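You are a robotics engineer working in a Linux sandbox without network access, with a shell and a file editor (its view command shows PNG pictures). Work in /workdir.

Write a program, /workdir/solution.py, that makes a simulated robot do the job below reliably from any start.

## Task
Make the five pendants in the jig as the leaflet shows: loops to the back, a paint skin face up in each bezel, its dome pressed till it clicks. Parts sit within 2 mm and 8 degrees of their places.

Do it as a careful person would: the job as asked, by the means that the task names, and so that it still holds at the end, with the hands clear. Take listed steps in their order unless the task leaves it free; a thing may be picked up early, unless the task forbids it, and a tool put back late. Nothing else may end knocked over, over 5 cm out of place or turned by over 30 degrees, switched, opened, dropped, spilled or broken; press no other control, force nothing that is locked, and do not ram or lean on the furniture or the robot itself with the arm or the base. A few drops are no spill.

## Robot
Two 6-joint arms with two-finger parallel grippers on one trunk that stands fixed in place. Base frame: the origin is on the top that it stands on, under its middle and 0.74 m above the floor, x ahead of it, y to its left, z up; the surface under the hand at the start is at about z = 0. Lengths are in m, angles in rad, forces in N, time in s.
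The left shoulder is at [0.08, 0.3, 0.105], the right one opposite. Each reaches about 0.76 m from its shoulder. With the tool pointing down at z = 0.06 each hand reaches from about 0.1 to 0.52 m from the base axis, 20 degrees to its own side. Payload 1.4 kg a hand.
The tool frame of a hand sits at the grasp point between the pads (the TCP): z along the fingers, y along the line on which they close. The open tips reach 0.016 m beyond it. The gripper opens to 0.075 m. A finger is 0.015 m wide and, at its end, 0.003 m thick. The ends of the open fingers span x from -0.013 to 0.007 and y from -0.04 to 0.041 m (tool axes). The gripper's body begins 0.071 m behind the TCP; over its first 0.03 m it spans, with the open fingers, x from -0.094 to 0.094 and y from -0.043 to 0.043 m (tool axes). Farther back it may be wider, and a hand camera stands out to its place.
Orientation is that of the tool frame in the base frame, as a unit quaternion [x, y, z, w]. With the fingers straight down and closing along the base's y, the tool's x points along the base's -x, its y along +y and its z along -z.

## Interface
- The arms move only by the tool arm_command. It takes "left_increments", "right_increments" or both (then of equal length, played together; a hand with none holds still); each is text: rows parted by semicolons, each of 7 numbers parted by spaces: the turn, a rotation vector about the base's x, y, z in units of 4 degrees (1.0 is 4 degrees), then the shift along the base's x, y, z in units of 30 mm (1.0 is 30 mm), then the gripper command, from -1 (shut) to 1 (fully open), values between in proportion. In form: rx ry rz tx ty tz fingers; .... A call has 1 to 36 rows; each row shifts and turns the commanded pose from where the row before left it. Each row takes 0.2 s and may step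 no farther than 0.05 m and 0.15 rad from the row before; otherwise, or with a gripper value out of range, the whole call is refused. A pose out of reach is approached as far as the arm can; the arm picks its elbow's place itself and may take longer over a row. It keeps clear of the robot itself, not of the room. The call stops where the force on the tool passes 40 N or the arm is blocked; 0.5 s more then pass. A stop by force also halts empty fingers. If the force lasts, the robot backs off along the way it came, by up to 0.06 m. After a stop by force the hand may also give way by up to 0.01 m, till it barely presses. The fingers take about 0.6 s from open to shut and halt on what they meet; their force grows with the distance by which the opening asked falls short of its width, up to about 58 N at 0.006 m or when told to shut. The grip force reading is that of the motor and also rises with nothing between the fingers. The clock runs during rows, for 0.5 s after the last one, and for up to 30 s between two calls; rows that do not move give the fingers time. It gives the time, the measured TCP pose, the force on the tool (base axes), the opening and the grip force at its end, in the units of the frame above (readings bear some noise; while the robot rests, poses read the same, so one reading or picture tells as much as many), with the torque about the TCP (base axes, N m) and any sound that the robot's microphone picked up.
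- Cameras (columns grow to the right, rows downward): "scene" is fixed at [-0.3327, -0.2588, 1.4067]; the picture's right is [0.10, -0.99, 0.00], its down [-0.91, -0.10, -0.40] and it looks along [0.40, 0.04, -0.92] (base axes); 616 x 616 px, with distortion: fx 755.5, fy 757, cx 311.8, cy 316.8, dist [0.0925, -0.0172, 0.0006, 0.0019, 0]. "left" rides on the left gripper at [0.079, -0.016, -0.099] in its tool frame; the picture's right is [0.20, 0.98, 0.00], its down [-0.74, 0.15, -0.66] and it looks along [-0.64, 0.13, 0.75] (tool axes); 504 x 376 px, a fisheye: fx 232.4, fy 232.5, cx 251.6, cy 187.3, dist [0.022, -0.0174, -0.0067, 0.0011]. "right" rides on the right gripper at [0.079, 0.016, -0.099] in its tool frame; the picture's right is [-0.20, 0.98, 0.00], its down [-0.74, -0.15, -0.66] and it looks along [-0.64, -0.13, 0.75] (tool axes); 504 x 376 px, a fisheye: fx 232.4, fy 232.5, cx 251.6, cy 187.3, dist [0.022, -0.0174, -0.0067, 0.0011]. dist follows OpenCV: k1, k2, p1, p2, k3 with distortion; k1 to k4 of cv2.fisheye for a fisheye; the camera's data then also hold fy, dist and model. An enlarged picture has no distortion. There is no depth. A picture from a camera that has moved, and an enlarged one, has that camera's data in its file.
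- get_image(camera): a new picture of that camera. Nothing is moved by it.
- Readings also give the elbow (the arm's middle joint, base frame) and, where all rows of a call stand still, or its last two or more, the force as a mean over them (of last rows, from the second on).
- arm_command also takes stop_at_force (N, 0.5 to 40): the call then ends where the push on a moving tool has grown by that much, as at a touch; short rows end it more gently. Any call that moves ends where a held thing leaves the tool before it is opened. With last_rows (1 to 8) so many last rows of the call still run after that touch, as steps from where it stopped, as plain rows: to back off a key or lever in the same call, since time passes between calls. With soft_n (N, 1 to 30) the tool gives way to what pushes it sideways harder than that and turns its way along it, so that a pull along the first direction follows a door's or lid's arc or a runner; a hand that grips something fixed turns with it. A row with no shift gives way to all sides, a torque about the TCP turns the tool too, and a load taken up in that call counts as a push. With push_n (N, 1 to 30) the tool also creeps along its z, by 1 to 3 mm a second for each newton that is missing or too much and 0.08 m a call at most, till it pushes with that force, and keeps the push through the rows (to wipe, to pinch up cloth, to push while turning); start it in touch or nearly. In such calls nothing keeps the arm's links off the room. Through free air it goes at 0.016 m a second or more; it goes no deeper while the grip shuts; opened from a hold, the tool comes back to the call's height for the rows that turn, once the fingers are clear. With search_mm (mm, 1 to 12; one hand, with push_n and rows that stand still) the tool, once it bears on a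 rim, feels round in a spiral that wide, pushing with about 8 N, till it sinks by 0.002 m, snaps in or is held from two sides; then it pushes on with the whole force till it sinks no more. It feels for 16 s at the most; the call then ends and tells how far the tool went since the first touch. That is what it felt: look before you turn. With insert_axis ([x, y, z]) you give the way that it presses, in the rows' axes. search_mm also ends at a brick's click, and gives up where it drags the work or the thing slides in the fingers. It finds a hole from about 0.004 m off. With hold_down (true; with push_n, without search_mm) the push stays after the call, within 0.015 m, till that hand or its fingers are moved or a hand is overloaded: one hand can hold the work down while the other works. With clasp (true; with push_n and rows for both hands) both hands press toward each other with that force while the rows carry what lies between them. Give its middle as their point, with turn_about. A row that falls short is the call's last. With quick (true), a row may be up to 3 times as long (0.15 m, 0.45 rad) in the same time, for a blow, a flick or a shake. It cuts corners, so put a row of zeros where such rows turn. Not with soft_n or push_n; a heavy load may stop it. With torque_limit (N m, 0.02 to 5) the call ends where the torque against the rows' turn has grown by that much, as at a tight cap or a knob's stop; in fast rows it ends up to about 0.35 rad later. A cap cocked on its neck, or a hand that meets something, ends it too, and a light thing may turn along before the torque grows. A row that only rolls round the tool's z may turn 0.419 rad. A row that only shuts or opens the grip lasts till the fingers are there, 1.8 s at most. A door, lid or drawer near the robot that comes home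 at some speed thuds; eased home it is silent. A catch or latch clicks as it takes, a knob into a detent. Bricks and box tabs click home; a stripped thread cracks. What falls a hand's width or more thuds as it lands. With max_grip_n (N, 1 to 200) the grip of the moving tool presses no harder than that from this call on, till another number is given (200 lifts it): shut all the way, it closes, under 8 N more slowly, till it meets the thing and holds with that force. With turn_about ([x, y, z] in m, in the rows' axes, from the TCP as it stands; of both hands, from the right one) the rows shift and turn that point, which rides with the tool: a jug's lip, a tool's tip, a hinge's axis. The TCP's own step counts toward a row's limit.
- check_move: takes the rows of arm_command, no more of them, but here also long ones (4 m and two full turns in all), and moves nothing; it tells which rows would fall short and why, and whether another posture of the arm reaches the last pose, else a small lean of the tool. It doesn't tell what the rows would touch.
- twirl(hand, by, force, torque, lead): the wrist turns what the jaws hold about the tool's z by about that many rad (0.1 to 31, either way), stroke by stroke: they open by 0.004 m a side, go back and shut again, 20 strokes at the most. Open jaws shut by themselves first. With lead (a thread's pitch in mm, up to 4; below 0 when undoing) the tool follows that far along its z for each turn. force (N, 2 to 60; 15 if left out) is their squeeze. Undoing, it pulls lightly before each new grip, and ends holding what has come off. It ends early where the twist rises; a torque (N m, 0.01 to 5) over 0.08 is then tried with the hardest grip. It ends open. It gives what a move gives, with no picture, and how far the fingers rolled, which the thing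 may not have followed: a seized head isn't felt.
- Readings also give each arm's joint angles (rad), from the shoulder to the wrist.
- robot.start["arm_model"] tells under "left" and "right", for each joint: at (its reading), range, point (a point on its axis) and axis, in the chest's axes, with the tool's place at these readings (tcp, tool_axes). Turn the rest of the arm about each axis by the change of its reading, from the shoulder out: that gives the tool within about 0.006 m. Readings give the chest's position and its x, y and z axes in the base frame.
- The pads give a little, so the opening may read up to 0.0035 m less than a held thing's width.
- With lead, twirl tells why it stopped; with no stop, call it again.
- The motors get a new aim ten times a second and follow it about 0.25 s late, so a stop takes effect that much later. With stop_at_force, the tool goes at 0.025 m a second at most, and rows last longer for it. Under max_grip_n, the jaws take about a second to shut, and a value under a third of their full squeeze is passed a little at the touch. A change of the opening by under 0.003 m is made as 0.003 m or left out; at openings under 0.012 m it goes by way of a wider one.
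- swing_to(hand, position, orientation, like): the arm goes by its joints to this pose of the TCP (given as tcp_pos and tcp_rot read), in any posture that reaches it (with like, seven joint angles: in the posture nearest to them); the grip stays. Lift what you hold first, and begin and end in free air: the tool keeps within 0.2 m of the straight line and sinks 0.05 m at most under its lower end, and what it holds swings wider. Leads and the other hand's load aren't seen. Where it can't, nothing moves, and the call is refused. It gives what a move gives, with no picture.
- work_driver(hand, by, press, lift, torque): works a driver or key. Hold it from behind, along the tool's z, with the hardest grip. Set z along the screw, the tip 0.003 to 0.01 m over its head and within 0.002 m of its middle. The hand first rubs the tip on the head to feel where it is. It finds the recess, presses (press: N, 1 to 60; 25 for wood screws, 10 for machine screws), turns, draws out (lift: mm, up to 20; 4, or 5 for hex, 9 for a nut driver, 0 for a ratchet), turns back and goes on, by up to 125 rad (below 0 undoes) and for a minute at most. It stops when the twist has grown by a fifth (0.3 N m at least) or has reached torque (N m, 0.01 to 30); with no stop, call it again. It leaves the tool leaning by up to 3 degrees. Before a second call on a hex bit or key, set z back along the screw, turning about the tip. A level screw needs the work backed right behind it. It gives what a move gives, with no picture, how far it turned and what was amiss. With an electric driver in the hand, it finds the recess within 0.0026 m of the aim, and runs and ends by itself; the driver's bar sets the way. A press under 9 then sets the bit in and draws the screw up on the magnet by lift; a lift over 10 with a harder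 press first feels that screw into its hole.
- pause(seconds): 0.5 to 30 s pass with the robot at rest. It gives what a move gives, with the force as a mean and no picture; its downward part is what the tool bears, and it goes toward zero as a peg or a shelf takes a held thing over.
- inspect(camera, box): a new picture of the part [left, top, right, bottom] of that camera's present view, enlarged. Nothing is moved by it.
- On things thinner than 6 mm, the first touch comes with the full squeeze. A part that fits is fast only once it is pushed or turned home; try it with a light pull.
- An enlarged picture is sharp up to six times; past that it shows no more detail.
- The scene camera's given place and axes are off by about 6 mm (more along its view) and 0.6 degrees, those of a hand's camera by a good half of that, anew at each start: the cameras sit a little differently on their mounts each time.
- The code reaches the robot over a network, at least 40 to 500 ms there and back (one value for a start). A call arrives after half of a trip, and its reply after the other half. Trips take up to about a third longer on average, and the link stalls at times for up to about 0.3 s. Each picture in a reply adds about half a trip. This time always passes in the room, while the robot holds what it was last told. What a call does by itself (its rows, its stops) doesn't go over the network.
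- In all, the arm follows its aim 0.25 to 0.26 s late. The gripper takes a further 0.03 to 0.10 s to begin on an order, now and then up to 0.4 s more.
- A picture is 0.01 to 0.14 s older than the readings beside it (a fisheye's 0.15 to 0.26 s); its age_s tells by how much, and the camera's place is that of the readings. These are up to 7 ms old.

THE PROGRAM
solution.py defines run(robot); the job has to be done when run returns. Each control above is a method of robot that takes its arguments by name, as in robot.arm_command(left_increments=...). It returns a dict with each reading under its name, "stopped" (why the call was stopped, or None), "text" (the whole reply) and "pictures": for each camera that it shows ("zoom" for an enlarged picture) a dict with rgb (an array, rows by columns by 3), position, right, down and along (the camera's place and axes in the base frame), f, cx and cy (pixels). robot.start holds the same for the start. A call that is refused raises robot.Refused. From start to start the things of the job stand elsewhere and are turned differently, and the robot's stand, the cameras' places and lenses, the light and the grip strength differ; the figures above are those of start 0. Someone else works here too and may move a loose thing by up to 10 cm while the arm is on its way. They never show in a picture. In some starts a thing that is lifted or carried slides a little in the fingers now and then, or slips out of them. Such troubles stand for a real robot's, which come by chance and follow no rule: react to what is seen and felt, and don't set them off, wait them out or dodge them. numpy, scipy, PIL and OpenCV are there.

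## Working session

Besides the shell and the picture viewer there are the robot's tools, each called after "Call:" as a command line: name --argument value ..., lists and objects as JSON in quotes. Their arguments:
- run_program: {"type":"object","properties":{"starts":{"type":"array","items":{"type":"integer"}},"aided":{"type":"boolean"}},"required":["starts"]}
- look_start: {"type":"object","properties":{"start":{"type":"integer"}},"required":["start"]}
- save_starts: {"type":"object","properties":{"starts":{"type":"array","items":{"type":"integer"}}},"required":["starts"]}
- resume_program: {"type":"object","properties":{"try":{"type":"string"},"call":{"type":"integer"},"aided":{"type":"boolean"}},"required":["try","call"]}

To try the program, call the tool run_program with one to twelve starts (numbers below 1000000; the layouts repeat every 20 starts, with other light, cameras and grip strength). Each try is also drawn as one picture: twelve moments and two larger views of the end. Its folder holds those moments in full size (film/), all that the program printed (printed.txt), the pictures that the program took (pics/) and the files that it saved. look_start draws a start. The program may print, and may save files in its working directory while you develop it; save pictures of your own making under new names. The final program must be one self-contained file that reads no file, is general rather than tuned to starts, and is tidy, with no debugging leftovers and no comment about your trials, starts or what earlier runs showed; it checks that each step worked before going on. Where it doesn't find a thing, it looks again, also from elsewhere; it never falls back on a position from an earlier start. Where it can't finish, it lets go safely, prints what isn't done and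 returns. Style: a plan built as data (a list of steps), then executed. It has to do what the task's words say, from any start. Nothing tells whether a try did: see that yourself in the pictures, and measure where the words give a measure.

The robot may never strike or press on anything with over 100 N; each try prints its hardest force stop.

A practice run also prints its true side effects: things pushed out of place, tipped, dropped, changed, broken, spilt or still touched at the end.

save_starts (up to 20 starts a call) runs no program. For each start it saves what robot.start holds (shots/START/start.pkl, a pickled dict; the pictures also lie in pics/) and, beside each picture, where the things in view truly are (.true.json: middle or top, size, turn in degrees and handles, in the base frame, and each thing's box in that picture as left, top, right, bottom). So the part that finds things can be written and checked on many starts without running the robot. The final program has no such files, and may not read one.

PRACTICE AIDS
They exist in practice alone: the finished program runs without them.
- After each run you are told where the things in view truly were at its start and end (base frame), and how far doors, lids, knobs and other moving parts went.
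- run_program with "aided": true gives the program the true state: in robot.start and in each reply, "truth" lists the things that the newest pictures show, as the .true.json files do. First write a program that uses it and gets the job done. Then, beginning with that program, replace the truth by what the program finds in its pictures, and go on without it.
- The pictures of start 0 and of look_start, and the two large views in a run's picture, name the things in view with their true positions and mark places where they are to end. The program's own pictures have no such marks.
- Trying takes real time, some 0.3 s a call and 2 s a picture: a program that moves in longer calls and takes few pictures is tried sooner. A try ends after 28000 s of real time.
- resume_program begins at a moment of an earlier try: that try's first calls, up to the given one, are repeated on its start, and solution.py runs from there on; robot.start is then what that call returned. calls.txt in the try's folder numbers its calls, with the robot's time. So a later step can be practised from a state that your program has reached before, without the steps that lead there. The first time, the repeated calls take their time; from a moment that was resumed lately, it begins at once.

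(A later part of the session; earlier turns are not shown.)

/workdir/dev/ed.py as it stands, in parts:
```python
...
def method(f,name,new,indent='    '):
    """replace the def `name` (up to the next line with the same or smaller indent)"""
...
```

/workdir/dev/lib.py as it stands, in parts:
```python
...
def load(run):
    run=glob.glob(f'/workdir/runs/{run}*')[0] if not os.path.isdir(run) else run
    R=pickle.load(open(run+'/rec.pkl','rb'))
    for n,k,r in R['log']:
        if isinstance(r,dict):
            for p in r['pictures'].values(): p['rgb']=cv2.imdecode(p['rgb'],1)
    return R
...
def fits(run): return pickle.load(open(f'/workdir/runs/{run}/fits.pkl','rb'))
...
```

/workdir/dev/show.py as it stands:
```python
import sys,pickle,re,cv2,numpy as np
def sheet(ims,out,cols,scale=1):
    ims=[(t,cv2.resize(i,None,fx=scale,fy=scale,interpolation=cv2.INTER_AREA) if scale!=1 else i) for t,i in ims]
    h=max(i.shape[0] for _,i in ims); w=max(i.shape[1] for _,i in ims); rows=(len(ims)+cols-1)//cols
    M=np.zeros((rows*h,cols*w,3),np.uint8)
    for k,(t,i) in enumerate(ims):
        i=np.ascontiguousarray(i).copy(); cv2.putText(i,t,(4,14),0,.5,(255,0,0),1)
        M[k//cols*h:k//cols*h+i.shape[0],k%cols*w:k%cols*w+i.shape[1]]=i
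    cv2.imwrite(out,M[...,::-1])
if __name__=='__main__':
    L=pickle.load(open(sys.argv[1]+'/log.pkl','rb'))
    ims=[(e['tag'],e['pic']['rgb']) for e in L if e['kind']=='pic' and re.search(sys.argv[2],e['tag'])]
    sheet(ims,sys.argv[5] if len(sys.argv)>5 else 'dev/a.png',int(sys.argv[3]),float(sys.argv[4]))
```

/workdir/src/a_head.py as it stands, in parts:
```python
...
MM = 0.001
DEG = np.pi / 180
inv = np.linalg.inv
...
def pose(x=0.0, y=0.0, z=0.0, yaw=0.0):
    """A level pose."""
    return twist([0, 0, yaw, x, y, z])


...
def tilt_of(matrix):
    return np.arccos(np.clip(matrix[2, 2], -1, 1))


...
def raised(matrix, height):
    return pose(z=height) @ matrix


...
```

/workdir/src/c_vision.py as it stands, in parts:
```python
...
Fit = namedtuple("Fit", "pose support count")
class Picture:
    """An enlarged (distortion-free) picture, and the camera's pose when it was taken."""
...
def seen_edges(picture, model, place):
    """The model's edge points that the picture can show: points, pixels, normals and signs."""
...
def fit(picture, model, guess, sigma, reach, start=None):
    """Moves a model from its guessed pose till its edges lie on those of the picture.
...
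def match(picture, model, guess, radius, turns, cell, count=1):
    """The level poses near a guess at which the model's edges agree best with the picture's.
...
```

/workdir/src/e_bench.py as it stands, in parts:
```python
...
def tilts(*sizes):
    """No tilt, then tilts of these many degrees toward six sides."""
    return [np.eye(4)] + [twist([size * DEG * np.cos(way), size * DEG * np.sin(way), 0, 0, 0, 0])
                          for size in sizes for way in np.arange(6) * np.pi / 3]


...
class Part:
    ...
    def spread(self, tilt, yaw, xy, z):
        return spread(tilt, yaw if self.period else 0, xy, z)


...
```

```bash
cd /workdir && cat dev/x15.py dev/abort.py dev/x8.py dev/x11.py; cat dev/trace.py; cat dev/t.sh; ls dev; ls runs | tail -20
```

```text
_approach=Worker.approach
def _moved_approach(s,part,attempt):
    robot=s.robot
    if not hasattr(s,'rng'): s.rng=np.random.default_rng(int(abs(robot.start['left_tcp_pos'][0]*1e4+robot.start['right_tcp_pos'][1]*1e7))); s.moved=set()
    if part.on in s.boards and part not in s.moved and s.rng.random()<0.3:
        s.moved.add(part); b=part.on
        for _ in range(50):
            d,a,t=s.rng.uniform(.03,.1),s.rng.uniform(0,2*np.pi),s.rng.uniform(-15,15)*DEG
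            old=b.place; b.place=pose(d*np.cos(a),d*np.sin(a))@old@pose(yaw=t); s.reach.clear(); c=s.choose(part)
            if c and part.place[0,3]<.34: s.carry=c; break
            b.place=old
        print('MOVED',part.name,round(d*1000),round(a*57.3),round(t*57.3))
    return _approach(s,part,attempt)
Worker.approach=_moved_approach

_search=Worker.search
def _search_once(s,part):
    try: yield from _search(s,part)
    except Trouble as t:
        if 'nowhere' not in str(t): raise
        print('GIVE UP',part.name); s.failed_searches[part]=9; s.given_up=getattr(s,'given_up',0)+1
        if s.given_up>12: raise SystemError('abort')
        raise
Worker.search=_search_once

_put=Worker.put
def _bad_put(s,part):
    s.dropped=getattr(s,'dropped',set()); robot=s.robot
    rng=np.random.default_rng(int(abs(robot.start['left_tcp_pos'][0]*1e4+robot.start['right_tcp_pos'][1]*1e7))+s.parts.index(part))
    if part not in s.dropped and rng.random()<DROP:
        s.dropped.add(part); arm=part.on
        goal=(s.seat(part) if s.carry.post is None else s.carry.fixture.place@s.carry.post)@pose(yaw=s.carry.spin)@inv(part.local)
        route=arm.route(arm.corrected(goal,-1)); route=[arm.within_limits(p) for p in route+route[-1:]*2]; k=int(rng.integers(min(3,len(route)-3),len(route)-2)); route=route[:k+3]
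        key,text=list(arm.rows(route).items())[0]; rows=text.split('; '); g=2*(arm.opening+4*MM)/FULL_OPENING-1
        rows=[r if i<k else ' '.join(r.split()[:6]+['%.4f'%g]) for i,r in enumerate(rows)]
        reply=robot.arm_command(**{key:'; '.join(rows)}); arm.note(reply); arm.aim=arm.read if reply['stopped'] else route[-1]; arm.grip()
        raise Trouble('DROPPED at %d/%d'%(k,len(route)))
    _put(s,part)
Worker.put=_bad_put
DROP=0.35

_seat=Worker.seat_part
def _flip_first(s,part,attempt):
    s.spoilt=getattr(s,'spoilt',set())
    pick=int(abs(s.robot.start['left_tcp_pos'][0]*1e4))
    if part not in s.spoilt and not part.missing and (s.parts.index(part)+pick)%EVERY==0:
        s.spoilt.add(part); s.reach.clear()
        part.flipped=True; s.carry=s.onward(part,part.place); part.flipped=False; s.carry or print('no way',part.name)
        if s.carry and s.approach(part,1) and s.suits(part,9):
            s.pick(part,0); s.turn_over(part); print('FLIPPED',part.name)
    _seat(s,part,attempt)
ACTIONS['seat']=_flip_first
_let=Worker.set_aside
def _snap_aside(s,part,*a):
    arm=part.on; arm.view(ring(arm.hand,45*MM)); _let(s,part,*a); arm.view(ring(raised(arm.hand,-30*MM),45*MM))
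Worker.set_aside=_snap_aside
EVERY=2

# ---- dev trace hooks
def _instrument(G,index,say):
    import sys,zlib
    TR=[]; ctx={}; inv=G['inv']; untwist=G['untwist']
    def six(T): d=untwist(T); return '[%5.1f %5.1f %5.1f | %6.2f %6.2f %6.2f]'%(*(d[:3]*57.2958),*(d[3:]*1000))
    def mname(m):
        for k in G['HEIGHTS']:
            for s in ('ROUND','OVAL','SQUARE'):
                for fl in (False,True):
                    if m is G['part_model'](k,G[s],fl): return s.lower()[:2]+'-'+k+'^'*fl
        return next((n for n,v in G.items() if v is m),'other')
    def caller(fr):
        while fr.f_code.co_name in ('locate','measure_sides','<listcomp>'): fr=fr.f_back
        return fr.f_code.co_name
    f0=G['fit']
    def fit_(p,m,guess,sigma,reach,start=None,**k):
        f=f0(p,m,guess,sigma,reach,start,**k); who=sys._getframe(1).f_code.co_name
        if who in('upright','aslant'): who='measure'
        TR.append(dict(i=index(),camera=p.camera,hidden=zlib.compress(p.hidden.tobytes(),1),name=mname(m),guess=guess,pose=f.pose,support=f.support,count=f.count,who=who,sigma=sigma))
        if who not in ('sightings','<genexpr>','notice_fixture','measure','seek','find_standing'): say('   fit',mname(m),'%.2f/%d'%(f.support,f.count),six(inv(guess)@f.pose),who)
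        return f
    G['fit']=fit_
    A=G['Arm']; l0=A.lower
    def lower(s,goal,*a,**k):
        l0(s,goal,*a,**k); say('lower',s.side[0],(goal[:3,3]*1000).round(1),six(inv(goal)@s.hand),'lag',(s.lag*1000).round(0).astype(int))
    A.lower=lower
    w0=G['within']
    def within(h,g,*a):
        r=w0(h,g,*a); say('within',six(inv(g)@h),r); return r
    G['within']=within
    p0=A.play
    def play(s,poses,**k):
        r=p0(s,poses,**k); extra=[l for l in r['text'].split('\n') if not G['re'].match(r'(time_s|left_|right_|chest|\w+ joints allow)',l)]
        if extra or k: say('play',k,'w %.1f'%(s.opening*1000),'F',r[s.side+'_contact_force'],'z %.1f'%(s.hand[2,3]*1000),(r['stopped'] or '')[:70],' | '.join(e for e in extra if not e.startswith('stopped'))[:200])
        return r
    A.play=play
    W=G['Worker']; m0=W.measure
    def measure(s,picture,part,guess,*a,**k):
        n=len(TR); r=m0(s,picture,part,guess,*a,**k); T=[t for t in TR[n:] if t['name'][2]=='-'] or TR[n:]
        b=min(T,key=lambda t:abs(t['pose']-r.pose)[:3,3].sum()) if r.count else max(T,key=lambda t:t['support']); b['chosen']=True; fr=sys._getframe(1)
        say('   locate',b['name'],r.support>G['LIKELY'],'%.2f/%d'%(r.support,r.count),'x%d'%len(T),six(inv(guess)@r.pose),caller(fr),'tilt %.0f z %.1f'%(G['tilt_of'](r.pose)*57.3,r.pose[2,3]*1000)); return r
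    W.measure=measure
    F=G['Fixture']; k0=F.seek
    def seek(s,*a):
        n=len(TR); r=k0(s,*a); say('   fit',mname(s.model),'%.2f/%d'%(r.support,r.count),'x%d'%(len(TR)-n),six(inv(s.place)@r.pose) if r.count else '','register'); return r
    F.seek=seek
    n0=W.notice
    def notice(s,*a,**k):
        m=[p for p in s.parts if p.missing]; r=n0(s,*a,**k); ctx['w']=s
        for p in m:
            if not p.missing: say('   noticed',p.name+'^'*p.flipped,(p.place[:3,3]*1000).round(),round(G['yaw_of'](p.place)*57.3),'%.2f'%getattr(p,'evidence',0),sys._getframe(1).f_code.co_name)
        return r
    W.notice=notice
    c0=W.choose
    def choose(s,part):
        c=c0(s,part); say('choose',part.name+'^'*part.flipped,'None' if c is None else '%s turn %.0f lean %d spare %.1f tips %.1f cost %.1f spin %.0f %s'%(c.arm.side,c.grip.turn*57.3,c.grip.lean,c.grip.spare*1000,c.grip.hand[2,3]*1000,c.grip.cost,c.spin*57.3,'seat' if c.post is None else 'POST')); return c
    W.choose=choose
    for n in ('approach','pick','put','is_seated','look_over','look_from_scene','topple','tuck','set_aside','turn_over','visit','press'):
        def mk(n,f):
            def g(s,*a,**k):
                ctx['w']=s; say('==',n,*[getattr(x,'name',getattr(x,'side','')) if getattr(x,'ndim',0)<2 else (x[:2,3]*1000).round() for x in a]); r=f(s,*a,**k)
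                if n=='is_seated': say('   ->',r,six(inv(s.seat(a[1]))@a[1].place))
                return r
            return g
        if hasattr(W,n): setattr(W,n,mk(n,getattr(W,n)))
    return TR,ctx
#!/bin/bash
# t.sh RUN lo hi: part of a trace
awk -v a=$2 -v b=$3 '$1>=a && $1<=b' /workdir/runs/$1/trace.txt | sed 's/  */ /g' | cut -c1-${4:-150}
a.png
abort.py
b.png
base.py
build.py
bundle.py
cal1.py
cal2.py
cal3.py
crop.py
digest.py
domes.pkl
e.py
e1.py
e2.py
e3.py
e4.py
e5.py
ed.py
ends.py
fb.py
fing.py
fitj.py
flips.py
fs.py
fs2.py
geo.py
hol.py
hyst.py
jigviews.pkl
jigviews2.pkl
lay.py
layouts.pkl
lf.py
lib.py
lift.py
mont.py
nest.py
partviews.pkl
pv3.pkl
pv4.pkl
rec.py
replay.py
sheet.py
sheet0.png
sheet1.png
sheet2.png
sheet3.png
sheet4.png
show.py
sig.pkl
sig.py
sink.py
snaps.py
st.py
stand.py
t.sh
t1.py
t10.py
t11.py
t12.py
t13.py
t14.py
t15.py
t16.py
t17.py
t18.py
t19.py
t2.py
t20.py
t21.py
t3.py
t4.py
t5.py
t6.py
t7.py
t8.py
t9.py
tan.py
trace.py
turns.py
v.py
w.py
x1.py
x10.py
x11.py
x12.py
x13.py
x15.py
x2.py
x3.py
x4.py
x5.py
x6.py
x7.py
x8.py
x9.py
041_start50
041_start55
041_start56
041_start57
042_start42
042_start45
042_start48
042_start51
042_start52
042_start53
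042_start54
042_start59
042_start60
042_start63
042_start69
042_start78
043_start61
043_start62
043_start65
043_start66
```

```bash
cd /workdir; cat dev/ed.py
```

```text
import re
def sub(f,a,b):
    f='/workdir/src/'+f; s=open(f).read(); assert s.count(a)==1,(f,s.count(a),a); open(f,'w').write(s.replace(a,b))
def method(f,name,new,indent='    '):
    """replace the def `name` (up to the next line with the same or smaller indent)"""
    f='/workdir/src/'+f; s=open(f).read()
    m=re.findall(r'^%sdef %s\(.*?(?=^\n*(?:%s\S|\S)|\Z)'%(indent,name,indent),s,re.S|re.M) if False else None
    L=s.split('\n'); at=[i for i,l in enumerate(L) if l.startswith(f'{indent}def {name}(')]; assert len(at)==1,(name,at)
    i=at[0]; j=i+1
    while j<len(L) and (not L[j].strip() or L[j].startswith(indent+' ')): j+=1
    while not L[j-1].strip(): j-=1
    new=new.strip('\n').split('\n') if new.strip() else []
    if not new: j+=1
    open(f,'w').write('\n'.join(L[:i]+new+L[j:]))
```

```bash
cd /workdir && cat dev/replay.py; cat dev/build.py; grep -h 'BOARD.*register' runs/042_*/trace.txt | sed 's/[][|]/ /g' | awk '{split($4,a,"/"); t=sqrt($6*$6+$7*$7); print a[1],a[2],t,$8,$11}' > /tmp/reg.txt; python3 -c "
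import numpy as np
d=np.loadtxt('/tmp/reg.txt'); print(len(d))
for q in (0,1,5,50,95,99,100): print(q,np.percentile(d[:,0],q).round(2),np.percentile(d[:,1],q).round(),np.percentile(d[:,2],q).round(1),np.percentile(abs(d[:,3]),q).round(1),np.percentile(abs(d[:,4]),q).round(1))
print(d[d[:,1]<110])
"
```

```text
"""python3 replay.py RUN [from to] [new]: replays a run; prints a trace; TR holds fits."""
import lib
from lib import *
exec(open('/workdir/dev/trace.py').read())
class End(BaseException): pass
class Replay:
    class Refused(Exception): pass
    def __init__(s,R,last=10**9): s.start=R['start']; s.log=R['log'][:last+1]; s.i=0
    def __getattr__(s,n):
        def call(**k):
            if s.i>=len(s.log): raise End('log ended')
            m,kk,r=s.log[s.i]
            if m!=n: raise End(f'diverged at {s.i}: {n} vs {m}')
            s.i+=1
            if isinstance(r,str): raise s.Refused(r)
            return dict(r,pictures={c:dict(p,rgb=cv2.imdecode(p['rgb'],1)) for c,p in r['pictures'].items()})
        return call
def replay(run,lo=0,hi=10**9,new=False,hook=None):
    R=raw(run); rob=Replay(R,hi)
    import types; mod=types.ModuleType('sol'); sys.modules['sol']=mod; G=mod.__dict__
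    exec(compile(''.join(open(f).read() for f in sorted(glob.glob('/workdir/src/*.py'))) if new else R['source'],'sol','exec'),G)
    def say(*a):
        if lo<=rob.i-1<=hi: print(rob.i-1,*a)
    G['print']=lambda *a,**k: say('PRINT',*a)
    TR,ctx=_instrument(G,lambda:rob.i-1,say)
    if hook: hook(G,rob)
    try: G['run'](rob)
    except End as e: print('END',e)
    return TR,G,ctx,R
if __name__=='__main__':
    a=sys.argv[1:]; new='new' in a; a=[x for x in a if x!='new']
    replay(a[0],*map(int,a[1:3]),new=new)
import sys,glob
src=''.join(open(f).read() for f in sorted(glob.glob('/workdir/src/*.py')))
if sys.argv[1:]==['final']: out=src
else:
    for f in sys.argv[1:]: src+='\n'+open(f).read()
    out=src+'\n_SOURCE=%r\n'%src+open('/workdir/dev/trace.py').read()+open('/workdir/dev/rec.py').read()
compile(out,'solution','exec'); open('/workdir/solution.py','w').write(out); print(len(src.splitlines()),'lines')
240
0 0.9 89.0 0.0 0.0 0.0
1 0.92 98.0 0.0 0.0 0.0
5 0.95 107.0 0.1 0.0 0.1
50 1.0 153.0 1.1 0.2 2.3
95 1.0 185.0 2.6 5.2 6.3
99 1.0 203.0 5.0 5.4 10.3
100 1.0 218.0 6.2 5.9 11.6
[[ 1.00000e+00  1.09000e+02  1.92354e+00  1.90000e+00  5.29000e+00]
 [ 1.00000e+00  1.06000e+02  1.01980e+00  2.00000e-01  3.46000e+00]
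 [ 1.00000e+00  9.20000e+01  1.36015e+00  3.00000e-01  5.23000e+00]
 [ 1.00000e+00  1.08000e+02  0.00000e+00  0.00000e+00  2.90000e-01]
 [ 1.00000e+00  1.07000e+02  3.16228e-01 -0.00000e+00  6.20000e-01]
 [ 9.80000e-01  1.07000e+02  2.00000e-01 -0.00000e+00  3.00000e-02]
 [ 1.00000e+00  1.04000e+02  8.48528e-01 -1.00000e-01  2.88000e+00]
 [ 1.00000e+00  1.05000e+02  1.20000e+00  0.00000e+00  2.36000e+00]
 [ 1.00000e+00  9.70000e+01  1.01980e+00 -9.00000e-01  2.66000e+00]
 [ 1.00000e+00  1.01000e+02  1.02956e+00  1.00000e-01  1.97000e+00]
 [ 9.40000e-01  1.08000e+02  5.09902e-01  2.00000e-01 -4.70000e-01]
 [ 1.00000e+00  1.07000e+02  1.36015e+00  2.00000e-01  7.00000e-02]
 [ 1.00000e+00  8.90000e+01  1.82483e+00  1.00000e-01  1.16500e+01]
 [ 1.00000e+00  9.90000e+01  5.38516e-01 -0.00000e+00 -8.65000e+00]
 [ 9.10000e-01  1.03000e+02  6.00000e-01  2.00000e-01 -9.70000e-01]
 [ 1.00000e+00  1.06000e+02  1.20000e+00  3.70000e+00 -8.57000e+00]
 [ 1.00000e+00  1.08000e+02  1.66433e+00  3.20000e+00 -1.00100e+01]]
```

```bash
cd /workdir && grep -n 'MOVED\|BOARD.*register\|^[0-9]* *To ' runs/043_start66/trace.txt | sed 's/  */ /g' | cut -c1-130 | head -70
```

```text
15:9 fit BOARD 1.00/143 x1 [ -0.1 0.1 -1.2 | -2.03 4.81 3.49] register
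18:12 fit BOARD 0.99/190 x1 [ 0.0 -0.1 0.3 | -1.24 0.71 -1.26] register
23:15 PRINT MOVED silver round bezel 94 284 7
25:18 fit BOARD 0.61/115 x39 [ -1.8 0.5 -7.0 | -73.83 -15.53 13.33] register
30:23 fit BOARD 0.90/172 x39 [ 0.7 1.2 0.1 | -25.37 14.88 -6.62] register
90:71 fit BOARD 0.97/143 x1 [ -0.5 1.2 -6.8 | -4.55 11.96 3.89] register
124:97 fit BOARD 0.94/160 x39 [ -0.1 0.9 -6.9 | 4.11 13.15 3.47] register
162:123 PRINT MOVED gold square bezel 85 154 -1
164:126 fit BOARD 0.95/109 x39 [ -1.7 0.9 -6.0 | 37.87 72.18 6.86] register
169:133 fit BOARD 0.91/131 x39 [ 0.2 -1.7 1.4 | 20.86 7.57 -7.84] register
186:148 fit BOARD 0.91/142 x39 [ 1.1 0.7 -1.1 | 2.73 -15.75 -2.17] register
189:151 fit BOARD 0.96/103 x39 [ 13.4 0.1 -0.0 | -2.44 0.05 17.91] register
193:154 fit BOARD 0.94/139 x39 [ 5.9 -0.2 0.2 | -0.29 -9.75 -11.36] register
197:157 fit BOARD 0.92/129 x39 [ 10.4 -0.9 0.2 | -0.38 -3.86 -7.74] register
214:172 fit BOARD 0.94/98 x39 [ -2.8 7.0 -3.0 | -4.84 -8.04 18.00] register
223:183 fit BOARD 0.90/116 x39 [ 0.2 -1.2 -0.9 | -0.45 -4.28 -3.54] register
233:191 fit BOARD 0.68/105 x39 [ -3.3 1.6 14.0 | 4.71 -57.43 13.05] register
252:218 fit BOARD 0.83/180 x39 [ -5.7 6.7 -11.4 | 4.98 45.78 8.24] register
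259:224 fit BOARD 1.00/79 x1 [ -2.0 4.6 0.7 | -0.78 18.59 0.75] register
264:228 fit BOARD 0.99/97 x6 [-10.1 -3.5 -1.6 | -0.87 6.86 34.92] register
279:240 fit BOARD 0.86/147 x39 [ -1.4 0.2 0.0 | -7.16 6.26 4.25] register
282:243 fit BOARD 0.84/131 x39 [ -0.2 0.1 0.1 | 0.75 0.29 0.04] register
286:246 fit BOARD 0.84/125 x39 [ 0.1 -0.0 -0.1 | -0.22 0.27 0.11] register
290:249 fit BOARD 0.84/128 x39 [ -0.0 0.0 0.1 | 0.13 -0.36 -0.14] register
296:254 fit BOARD 1.00/106 x1 [ -0.2 0.5 0.0 | -1.96 -2.60 1.00] register
334:282 fit BOARD 1.00/146 x1 [ -0.6 1.4 -5.7 | -4.55 10.44 2.63] register
353:297 PRINT MOVED copper oval bezel 46 156 -14
355:300 fit BOARD 1.00/145 x1 [ 0.1 0.0 13.9 | 10.71 48.03 0.70] register
374:316 fit BOARD 1.00/140 x1 [ -0.2 -0.2 -0.0 | -1.60 2.94 -1.04] register
393:334 fit BOARD 1.00/133 x1 [ -0.0 -0.2 -0.0 | 0.30 0.14 0.01] register
412:363 fit BOARD 1.00/135 x1 [ 0.3 1.1 6.2 | -8.03 16.30 0.06] register
426:376 fit BOARD 0.96/160 x39 [ -0.1 -0.4 -0.1 | -8.04 29.66 -0.11] register
429:380 fit BOARD 0.98/135 x1 [ 0.1 0.1 0.0 | -4.35 -1.20 -0.12] register
433:383 fit BOARD 0.97/140 x1 [ 0.0 0.0 0.0 | -0.04 -0.74 -0.18] register
437:386 fit BOARD 1.00/135 x1 [ -0.1 -0.0 -0.0 | 0.47 -0.01 0.29] register
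443:393 fit BOARD 0.98/142 x1 [ 0.1 -0.3 0.1 | 1.09 -4.57 -3.73] register
474:416 fit BOARD 1.00/123 x1 [ -0.2 -0.7 -0.1 | 3.56 -1.44 1.85] register
508:438 fit BOARD 1.00/181 x1 [ -0.6 -1.0 0.1 | 0.40 -0.32 1.96] register
546:462 fit BOARD 1.00/149 x1 [ -0.2 0.9 8.3 | 6.24 -13.94 2.87] register
579:486 fit BOARD 1.00/164 x1 [ -0.7 1.0 8.2 | 5.76 -4.11 3.02] register
635:536 fit BOARD 1.00/177 x1 [ -0.3 1.2 8.2 | 5.96 5.61 1.87] register
654:559 PRINT MOVED blue round skin 45 27 7
656:562 fit BOARD 1.00/151 x1 [ 0.2 0.1 -7.4 | 19.64 -42.79 -0.13] register
675:582 fit BOARD 1.00/101 x1 [ -0.2 -0.2 0.1 | 2.45 0.07 0.04] register
701:605 fit BOARD 1.00/106 x1 [ -0.7 1.1 0.8 | -0.17 1.36 3.33] register
747:634 fit BOARD 1.00/151 x1 [ -0.3 -0.4 -0.1 | 0.10 -0.70 1.43] register
760:644 fit BOARD 1.00/171 x1 [ 0.2 0.1 0.0 | -1.62 0.74 -0.67] register
765:648 fit BOARD 1.00/148 x1 [ -0.2 -0.1 0.0 | 1.47 -0.58 0.47] register
810:682 fit BOARD 1.00/165 x1 [ -0.2 -0.7 0.2 | 1.31 -0.10 2.32] register
852:714 fit BOARD 1.00/173 x1 [ -0.1 -0.8 0.1 | 0.37 -0.53 2.00] register
891:742 PRINT MOVED clear oval dome 35 288 11
893:745 fit BOARD 1.00/110 x1 [ 0.7 0.3 -10.1 | -26.64 -16.31 0.30] register
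935:779 fit BOARD 1.00/151 x1 [ -0.6 -1.1 -10.8 | -14.07 9.26 1.17] register
```

```bash
cd /workdir/dev && cat v.py | head -30; ./t.sh 043_start66 120 260 130 | grep -v 'lower\|within\|play' | head -70
```

```text
"""v.py RUN i,j,.. [cols scale]: pictures of these calls with the best fits saved by replay.py"""
from lib import *
run=sys.argv[1]; idx=[int(x) for x in sys.argv[2].split(',')]; cols=int(sys.argv[3]) if sys.argv[3:] else 4; scale=float(sys.argv[4]) if sys.argv[4:] else .75
R=pickle.load(open(glob.glob(f'/workdir/runs/{run}*')[0]+'/rec.pkl','rb')); TR=fits(run) if os.path.exists(f'/workdir/runs/{run}/fits.pkl') else []
S={'ro':ROUND,'ov':OVAL,'sq':SQUARE}; ims=[]
for i in idx:
    while R['log'][i][0]!='inspect': i+=1
    d=dict(list(R['log'][i][2]['pictures'].values())[0]); d['rgb']=cv2.imdecode(d['rgb'],1); p=Picture(d); im=d['rgb'].copy(); best={}
    for t in TR:
        if t['i']==i and t['name'][2]=='-' and t['support']>best.get(t['name'],{'support':0})['support']+.04: best[t['name']]=t
    for t in TR:
        if t['i']==i and t.get('chosen'): best[t['name']]=t
    for n,t in enumerate(best.values()):
        p.camera=t['camera']; p.hidden=np.frombuffer(zlib.decompress(t['hidden']),np.uint8).reshape(p.hidden.shape)
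        if 'raw' not in sys.argv:
          for u in seen_edges(p,part_model(t['name'][3:].strip('^'),S[t['name'][:2]],t['name'][-1]=='^'),t['pose'])[1]: cv2.circle(im,tuple((u+.5).astype(int).tolist()),1,[(0,255,255),(255,0,0),(0,255,0)][n%3],-1)
    ims.append((str(i),im))
sheet(ims,'/workdir/dev/a.png',cols,scale)
120 == is_seated right silver square bezel 
121 fit JIG 0.90/189 [ 0.1 -0.0 0.0 | 0.11 -0.37 0.36] view_nest
121 locate sq-bezel True 0.85/246 x1 [ 0.1 0.1 0.0 | 0.07 0.11 -0.30] is_seated tilt 0 z 15.7
121 -> True [ 0.0 0.0 0.0 | 0.07 0.11 0.00]
122 choose gold square bezel right turn 0 lean 0 spare 7.0 tips 4.5 cost 0.0 spin 0 seat
122 == approach gold square bezel
123 choose gold square bezel right turn 0 lean 0 spare 7.0 tips 4.5 cost 0.0 spin 0 seat
123 PRINT MOVED gold square bezel 85 154 -1
126 fit BOARD 0.95/109 x39 [ -1.7 0.9 -6.0 | 37.87 72.18 6.86] register
127 locate sq-bezel True 0.89/249 x2 [ 1.0 0.7 1.1 | 9.39 5.93 -5.71] sight tilt 1 z 9.3
130 choose gold square bezel right turn 180 lean -12 spare 7.0 tips 7.0 cost 1.7 spin 0 POST
130 == approach gold square bezel
133 fit BOARD 0.91/131 x39 [ 0.2 -1.7 1.4 | 20.86 7.57 -7.84] register
134 locate sq-bezel True 0.74/247 x2 [ -0.7 0.6 -1.2 | -7.66 -8.53 2.91] sight tilt 1 z 12.1
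135 == pick gold square bezel 
137 locate sq-bezel True 0.65/247 x2 [ 0.2 -0.0 -0.1 | 1.24 -1.05 0.11] sight tilt 1 z 12.2
139 locate sq-bezel True 0.74/247 x2 [ -0.1 0.0 -0.2 | 0.03 -0.86 -0.06] sight tilt 1 z 12.1
141 locate sq-bezel True 0.71/247 x2 [ -0.1 0.1 0.1 | -0.23 -0.15 0.01] sight tilt 1 z 12.2
144 locate sq-bezel True 0.76/201 x3 [ -0.4 -0.0 0.2 | -0.13 -0.53 -0.57] pick tilt 1 z 27.8
144 == put gold square bezel
147 fit sq-bezel 0.74/201 [ 0.0 0.0 0.0 | -0.02 -0.01 -0.01] follow
148 fit BOARD 0.91/142 x39 [ 1.1 0.7 -1.1 | 2.73 -15.75 -2.17] register
150 fit sq-bezel 0.76/201 [ 0.0 -0.0 0.0 | -0.01 -0.00 -0.00] follow
151 fit BOARD 0.96/103 x39 [ 13.4 0.1 -0.0 | -2.44 0.05 17.91] register
153 fit sq-bezel 0.72/201 [ 0.0 0.0 -0.0 | 0.01 -0.01 -0.01] follow
154 fit BOARD 0.94/139 x39 [ 5.9 -0.2 0.2 | -0.29 -9.75 -11.36] register
156 fit sq-bezel 0.73/201 [ 0.0 0.0 -0.0 | 0.01 -0.01 -0.01] follow
157 fit BOARD 0.92/129 x39 [ 10.4 -0.9 0.2 | -0.38 -3.86 -7.74] register
158 PRINT To seat the gold square bezel: the right arm was halted: out of reach.
159 == put gold square bezel
160 PRINT To seat the gold square bezel: the right arm was halted: out of reach.
161 == put gold square bezel
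162 PRINT To seat the gold square bezel: the right arm was halted: out of reach.
163 == set_aside gold square bezel
170 choose gold square bezel right turn 180 lean 0 spare 7.0 tips 4.5 cost 0.0 spin 0 POST
170 == approach gold square bezel
172 fit BOARD 0.94/98 x39 [ -2.8 7.0 -3.0 | -4.84 -8.04 18.00] register
173 locate sq-bezel False 0.37/241 x54 [ -0.5 0.2 -6.7 | 23.36 11.79 -0.89] sight tilt 1 z -0.9
173 == look_over [ 281. -115.]
175 fit JIG_AND_PLATE 0.27/311 x39 [ -0.2 3.5 7.7 | -33.94 -20.13 17.65] register
177 fit JIG_AND_PLATE 0.27/303 x39 [ 3.2 0.3 6.5 | -30.79 -20.82 16.81] register
178 noticed gold square bezel [ 233. -105. 0.] 136 0.39 notice_parts
180 choose gold square bezel right turn 180 lean 0 spare 7.0 tips 4.5 cost 0.0 spin 0 POST
180 == approach gold square bezel
183 fit BOARD 0.90/116 x39 [ 0.2 -1.2 -0.9 | -0.45 -4.28 -3.54] register
184 locate sq-bezel False 0.00/0 x54 [ 0.0 0.0 0.0 | 0.00 0.00 0.00] sight tilt 0 z 0.0
184 locate sq-bezel^ False 0.00/0 x54 [ 0.0 0.0 0.0 | 0.00 0.00 0.00] sight tilt 0 z 0.0
184 == look_over [281. -65.]
186 locate sq-bezel True 0.70/248 x41 [ 13.1 -35.1 0.2 | 1.34 59.62 -13.55] notice_stray tilt 37 z -9.5
186 locate sq-bezel^ False 0.00/0 x41 [ 0.0 0.0 0.0 | -0.00 -0.00 0.00] notice_stray tilt 0 z 4.0
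186 noticed gold square bezel [ 235. -102. -10.] 130 0.70 notice_stray
188 choose gold square bezel right turn 315 lean 24 spare 7.0 tips 7.0 cost 38.2 spin 0 POST
188 == approach gold square bezel
191 fit BOARD 0.68/105 x39 [ -3.3 1.6 14.0 | 4.71 -57.43 13.05] register
192 locate sq-bezel False 0.00/0 x54 [ 0.0 -0.0 -0.0 | -0.00 -0.00 0.00] sight tilt 37 z -9.5
192 locate sq-bezel^ False 0.00/0 x54 [ 0.0 -0.0 -0.0 | -0.00 -0.00 0.00] sight tilt 37 z -9.5
192 == look_over [ 281. -165.]
194 fit JIG_AND_PLATE 0.37/481 x39 [ 4.4 -1.0 -4.9 | -31.98 -45.90 -40.90] register
196 fit JIG_AND_PLATE 0.37/479 x39 [ 4.1 -1.2 -4.5 | -31.89 -46.23 -41.04] register
197 noticed gold square bezel [252. -96. 0.] 116 0.45 notice_parts
201 choose gold square bezel right turn 180 lean 0 spare 7.0 tips 4.5 cost 0.0 spin 0 POST
201 == approach gold square bezel
204 locate sq-bezel False 0.00/0 x54 [ 0.0 0.0 0.0 | -0.00 0.00 0.00] sight tilt 0 z 0.0
204 locate sq-bezel^ False 0.00/0 x54 [ 0.0 0.0 0.0 | -0.00 0.00 0.00] sight tilt 0 z 0.0
204 == topple [ 281. -115.]
206 fit JIG_AND_PLATE 0.32/328 x39 [ -1.6 9.2 -1.9 | -27.04 -26.73 -6.85] register
208 fit JIG_AND_PLATE 0.32/327 x39 [ -0.8 9.5 -1.8 | -27.00 -27.05 -7.52] register
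216 == look_over [ 213. -122.] gold square bezel
218 fit BOARD 0.83/180 x39 [ -5.7 6.7 -11.4 | 4.98 45.78 8.24] register
219 locate sq-bezel True 0.76/267 x41 [-20.0 -17.7 -137.0 | -6.43 32.70 -14.03] notice_stray tilt 21 z -10.0
```

```bash
cd /workdir/dev && cat > vb.py <<'E'
"""vb.py RUN i,j: pictures with the best fixture fit"""
from lib import *
import lib
run=sys.argv[1]; idx=[int(x) for x in sys.argv[2].split(',')]
R=pickle.load(open(glob.glob(f'/workdir/runs/{run}*')[0]+'/rec.pkl','rb')); TR=fits(run); ims=[]
for i in idx:
    d=dict(list(R['log'][i][2]['pictures'].values())[0]); d['rgb']=cv2.imdecode(d['rgb'],1); p=Picture(d); im=d['rgb'].copy(); t=None
    for u in TR:
        if u['i']==i and u['name'] in('BOARD','JIG_AND_PLATE') and (t is None or u['support']>t['support']+.02) and u['count']>40: t=u
    p.camera=t['camera']; p.hidden=np.frombuffer(zlib.decompress(t['hidden']),np.uint8).reshape(p.hidden.shape)
    for u in seen_edges(p,globals()[t['name']],t['pose'])[1]: cv2.circle(im,tuple((u+.5).astype(int).tolist()),2,(255,0,0),-1)
    ims.append((str(i),im))
sheet(ims,'/workdir/dev/a.png',3,.75)
E
OMP_NUM_THREADS=1 python3 vb.py 043_start66 126,133,148,151,154,243
```

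```text
(no output)
```

View /workdir/dev/a.png

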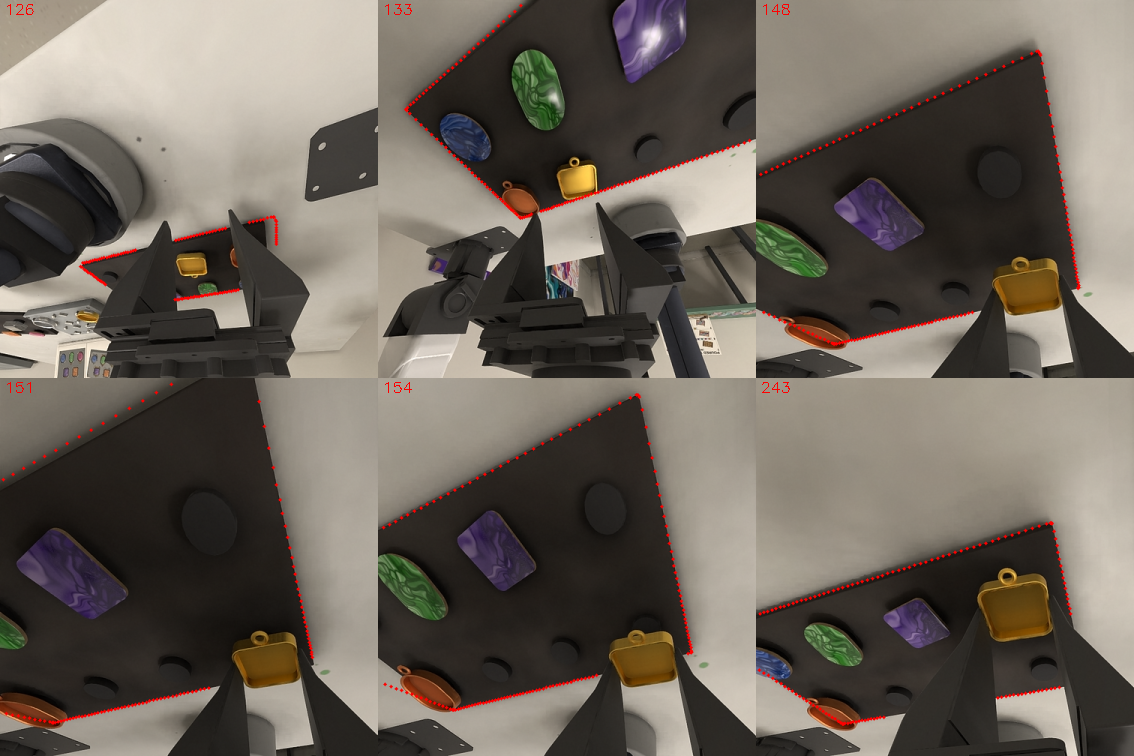

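```bash
cd /workdir/dev && cat > e.py <<'E'
from ed import *
method('e_bench.py','seek','''
    def seek(self, picture, pivot):
        """The likeliest fit in the picture of a hand that may be higher than it reads, and tilted about a pivot."""
        def merit(found):
            return found.support - (0 if found.support > self.sure else tilt_of(found.pose) / (100 * DEG))

        camera, best = picture.camera, Fit(self.place, 0.0, 0)
        for height, tilt in product((0, 12 * MM, -12 * MM), tilts(3, 6)):
            error = pose(*pivot) @ raised(tilt, height) @ pose(*-pivot)
            picture.camera = error @ camera
            (_, start), = match(picture, self.model, self.place, 0.055, np.arange(-10, 11, 2) * DEG, self.detail)
            found = fit(picture, self.model, self.place, spread(3, 6, 30, 8), 3.6 * self.detail, start)
            found = found._replace(pose=inv(error) @ found.pose)
            if merit(found) > merit(best) + 0.02 and found.count > 40:
                best = found
            if best.support > self.sure:
                break
        picture.camera = camera
        return best
''')
E
python3 e.py && cd .. && python3 dev/build.py dev/x15.py dev/abort.py
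```

```text
2031 lines
```

Call:
run_program --starts '[61,65,66,67]'

```text
start 61: the program ran to its end; ended at 914 s after 486 calls; force stops 0; side effects: none; picture: runs/044_start61/film.png
truly, at the start (base frame, m): round bezel middle [0.193, -0.127, 0.02], turned -61.0 degrees; round paint skin middle [0.242, -0.449, 0.016], turned -124.0 degrees; oval bezel middle [0.118, 0.068, 0.02], turned -75.0 degrees; oval paint skin middle [0.208, 0.028, 0.016], turned -74.0 degrees; round bezel middle [0.262, -0.101, 0.02], turned -65.0 degrees; round paint skin middle [0.183, 0.094, 0.016], turned -69.0 degrees; square bezel middle [0.168, -0.062, 0.02], turned -62.0 degrees; square paint skin middle [0.214, -0.513, 0.016], turned -109.0 degrees; square bezel middle [0.143, 0.002, 0.02], turned -81.0 degrees; square paint skin middle [0.234, -0.037, 0.016], turned -59.0 degrees; round glass dome middle [0.146, -0.483, 0.021], turned -122.0 degrees; oval glass dome middle [0.185, -0.577, 0.021], turned -118.0 degrees; round glass dome middle [0.089, -0.611, 0.021], turned -114.0 degrees; square glass dome middle [0.174, -0.419, 0.021], turned -110.0 degrees; square glass dome middle [0.118, -0.547, 0.021], turned -106.0 degrees; leaflet middle [0.502, -0.167, 0.133], turned -90.0 degrees
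truly, at the end (base frame, m): round bezel middle [0.234, -0.216, 0.021], turned -90.0 degrees; round paint skin middle [0.23, -0.216, 0.019], turned -125.0 degrees; oval bezel middle [0.235, -0.281, 0.021], turned -93.0 degrees; oval paint skin middle [0.231, -0.28, 0.019], turned -94.0 degrees; round bezel middle [0.234, -0.344, 0.021], turned -90.0 degrees; round paint skin middle [0.23, -0.344, 0.019], turned -96.0 degrees; square bezel middle [0.297, -0.246, 0.021], turned -90.0 degrees; square paint skin middle [0.293, -0.246, 0.019], turned -90.0 degrees; square bezel middle [0.297, -0.314, 0.021], turned -90.0 degrees; square paint skin middle [0.293, -0.314, 0.019], turned -91.0 degrees; round glass dome middle [0.23, -0.344, 0.027], turned -123.0 degrees; oval glass dome middle [0.231, -0.28, 0.027], turned -93.0 degrees; round glass dome middle [0.23, -0.216, 0.027], turned -116.0 degrees; square glass dome middle [0.293, -0.314, 0.027], turned 179.0 degrees; square glass dome middle [0.293, -0.246, 0.027], turned -90.0 degrees; leaflet middle [0.502, -0.167, 0.133], turned -90.0 degrees
To seat the copper oval bezel: the right arm was halted: stopped in row 18 (right hand): the held th
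To seat the blue round skin: the right arm was halted: stopped in row 8 (right hand): the held thing

start 65: the program ran to its end; ended at 1139 s after 557 calls; force stops 0; side effects: none; picture: runs/044_start65/film.png
truly, at the start (base frame, m): round bezel middle [0.236, -0.011, 0.02], turned -57.0 degrees; round paint skin middle [0.332, -0.378, 0.016], turned -122.0 degrees; oval bezel middle [0.147, 0.178, 0.02], turned -71.0 degrees; oval paint skin middle [0.24, 0.145, 0.016], turned -70.0 degrees; round bezel middle [0.303, 0.02, 0.02], turned -61.0 degrees; round paint skin middle [0.21, 0.208, 0.016], turned -65.0 degrees; square bezel middle [0.206, 0.052, 0.02], turned -58.0 degrees; square paint skin middle [0.306, -0.443, 0.016], turned -107.0 degrees; square bezel middle [0.177, 0.114, 0.02], turned -77.0 degrees; square paint skin middle [0.27, 0.081, 0.016], turned -55.0 degrees; round glass dome middle [0.237, -0.415, 0.021], turned -120.0 degrees; oval glass dome middle [0.28, -0.508, 0.021], turned -116.0 degrees; round glass dome middle [0.185, -0.545, 0.021], turned -112.0 degrees; square glass dome middle [0.263, -0.35, 0.021], turned -108.0 degrees; square glass dome middle [0.211, -0.48, 0.021], turned -104.0 degrees; dome board middle [0.258, -0.461, 0.008], turned -112.0 degrees
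truly, at the end (base frame, m): round bezel middle [0.235, -0.116, 0.021], turned -90.0 degrees; round paint skin middle [0.231, -0.116, 0.019], turned -29.0 degrees; oval bezel middle [0.235, -0.18, 0.021], turned -90.0 degrees; oval paint skin middle [0.231, -0.179, 0.019], turned -91.0 degrees; round bezel middle [0.235, -0.244, 0.021], turned -90.0 degrees; round paint skin middle [0.231, -0.244, 0.019], turned -65.0 degrees; square bezel middle [0.297, -0.146, 0.021], turned -90.0 degrees; square paint skin middle [0.293, -0.146, 0.019], turned -90.0 degrees; square bezel middle [0.297, -0.214, 0.021], turned -91.0 degrees; square paint skin middle [0.292, -0.214, 0.019], turned -91.0 degrees; round glass dome middle [0.231, -0.244, 0.027], turned -120.0 degrees; oval glass dome middle [0.231, -0.18, 0.027], turned -89.0 degrees; round glass dome middle [0.231, -0.116, 0.027], turned -112.0 degrees; square glass dome middle [0.293, -0.146, 0.027], turned -90.0 degrees; square glass dome middle [0.293, -0.214, 0.027], turned -91.0 degrees; dome board middle [0.258, -0.461, 0.008], turned -112.0 degrees
To seat the green oval skin: the right hand cannot make out the board.

start 66: the program ran to its end; ended at 872 s after 474 calls; force stops 0; side effects: none; picture: runs/044_start66/film.png
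truly, at the start (base frame, m): round bezel middle [0.138, -0.082, 0.02], turned -82.0 degrees; round paint skin middle [0.295, -0.461, 0.016], turned -120.0 degrees; oval bezel middle [0.139, 0.127, 0.02], turned -96.0 degrees; oval paint skin middle [0.209, 0.057, 0.016], turned -95.0 degrees; round bezel middle [0.212, -0.083, 0.02], turned -86.0 degrees; round paint skin middle [0.209, 0.127, 0.016], turned -90.0 degrees; square bezel middle [0.138, -0.012, 0.02], turned -83.0 degrees; square paint skin middle [0.271, -0.527, 0.016], turned -105.0 degrees; square bezel middle [0.139, 0.056, 0.02], turned -102.0 degrees; square paint skin middle [0.208, -0.013, 0.016], turned -80.0 degrees; round glass dome middle [0.202, -0.502, 0.021], turned -118.0 degrees; oval glass dome middle [0.248, -0.593, 0.021], turned -114.0 degrees; round glass dome middle [0.154, -0.634, 0.021], turned -110.0 degrees; square glass dome middle [0.225, -0.436, 0.021], turned -106.0 degrees; square glass dome middle [0.178, -0.568, 0.021], turned -102.0 degrees; leaflet middle [0.501, -0.333, 0.133], turned -85.0 degrees
truly, at the end (base frame, m): round bezel middle [0.235, -0.216, 0.021], turned -90.0 degrees; round paint skin middle [0.23, -0.216, 0.019], turned -135.0 degrees; oval bezel middle [0.234, -0.28, 0.021], turned -90.0 degrees; oval paint skin middle [0.23, -0.28, 0.019], turned -91.0 degrees; round bezel middle [0.235, -0.344, 0.021], turned -90.0 degrees; round paint skin middle [0.23, -0.345, 0.019], turned -120.0 degrees; square bezel middle [0.297, -0.246, 0.021], turned -90.0 degrees; square paint skin middle [0.292, -0.246, 0.019], turned -89.0 degrees; square bezel middle [0.297, -0.314, 0.021], turned -90.0 degrees; square paint skin middle [0.293, -0.314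, 0.019], turned -90.0 degrees; round glass dome middle [0.231, -0.344, 0.027], turned -117.0 degrees; oval glass dome middle [0.23, -0.28, 0.027], turned -89.0 degrees; round glass dome middle [0.231, -0.216, 0.027], turned -110.0 degrees; square glass dome middle [0.293, -0.314, 0.027], turned -91.0 degrees; square glass dome middle [0.293, -0.246, 0.027], turned -90.0 degrees; leaflet middle [0.501, -0.333, 0.133], turned -85.0 degrees
To seat the silver round bezel: the right hand cannot make out the board.

start 67: the program ran to its end; ended at 901 s after 472 calls; force stops 0; side effects: none; picture: runs/044_start67/film.png
truly, at the start (base frame, m): round bezel middle [0.193, -0.091, 0.02], turned -68.0 degrees; round paint skin middle [0.277, -0.469, 0.016], turned -116.0 degrees; oval bezel middle [0.143, 0.112, 0.02], turned -82.0 degrees; oval paint skin middle [0.227, 0.061, 0.016], turned -81.0 degrees; round bezel middle [0.265, -0.073, 0.02], turned -72.0 degrees; round paint skin middle [0.21, 0.129, 0.016], turned -76.0 degrees; square bezel middle [0.176, -0.023, 0.02], turned -69.0 degrees; square paint skin middle [0.258, -0.536, 0.016], turned -101.0 degrees; square bezel middle [0.16, 0.044, 0.02], turned -88.0 degrees; square paint skin middle [0.244, -0.006, 0.016], turned -66.0 degrees; round glass dome middle [0.187, -0.516, 0.021], turned -114.0 degrees; oval glass dome middle [0.239, -0.604, 0.021], turned -110.0 degrees; round glass dome middle [0.149, -0.651, 0.021], turned -106.0 degrees; square glass dome middle [0.206, -0.449, 0.021], turned -102.0 degrees; square glass dome middle [0.168, -0.583, 0.021], turned -98.0 degrees; leaflet middle [0.492, -0.397, 0.133], turned -94.0 degrees
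truly, at the end (base frame, m): round bezel middle [0.235, -0.216, 0.021], turned -88.0 degrees; round paint skin middle [0.231, -0.216, 0.019], turned -100.0 degrees; oval bezel middle [0.235, -0.28, 0.021], turned -89.0 degrees; oval paint skin middle [0.231, -0.28, 0.019], turned -88.0 degrees; round bezel middle [0.235, -0.344, 0.021], turned -90.0 degrees; round paint skin middle [0.23, -0.344, 0.019], turned -60.0 degrees; square bezel middle [0.297, -0.246, 0.021], turned -89.0 degrees; square paint skin middle [0.292, -0.246, 0.019], turned -89.0 degrees; square bezel middle [0.297, -0.314, 0.021], turned -90.0 degrees; square paint skin middle [0.292, -0.315, 0.019], turned -89.0 degrees; round glass dome middle [0.231, -0.344, 0.027], turned -114.0 degrees; oval glass dome middle [0.231, -0.28, 0.027], turned -88.0 degrees; round glass dome middle [0.231, -0.216, 0.027], turned -120.0 degrees; square glass dome middle [0.293, -0.314, 0.027], turned -90.0 degrees; square glass dome middle [0.293, -0.246, 0.027], turned -90.0 degrees; leaflet middle [0.492, -0.397, 0.133], turned -94.0 degrees
```

```bash
cd /workdir && cp -r src keep/044 && for s in 61 65 66 67; do grep -c 'heard: snap' runs/044_start$s/trace.txt; done; python3 dev/build.py dev/x8.py dev/abort.py
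```

```text
5
5
5
5
2032 lines
```

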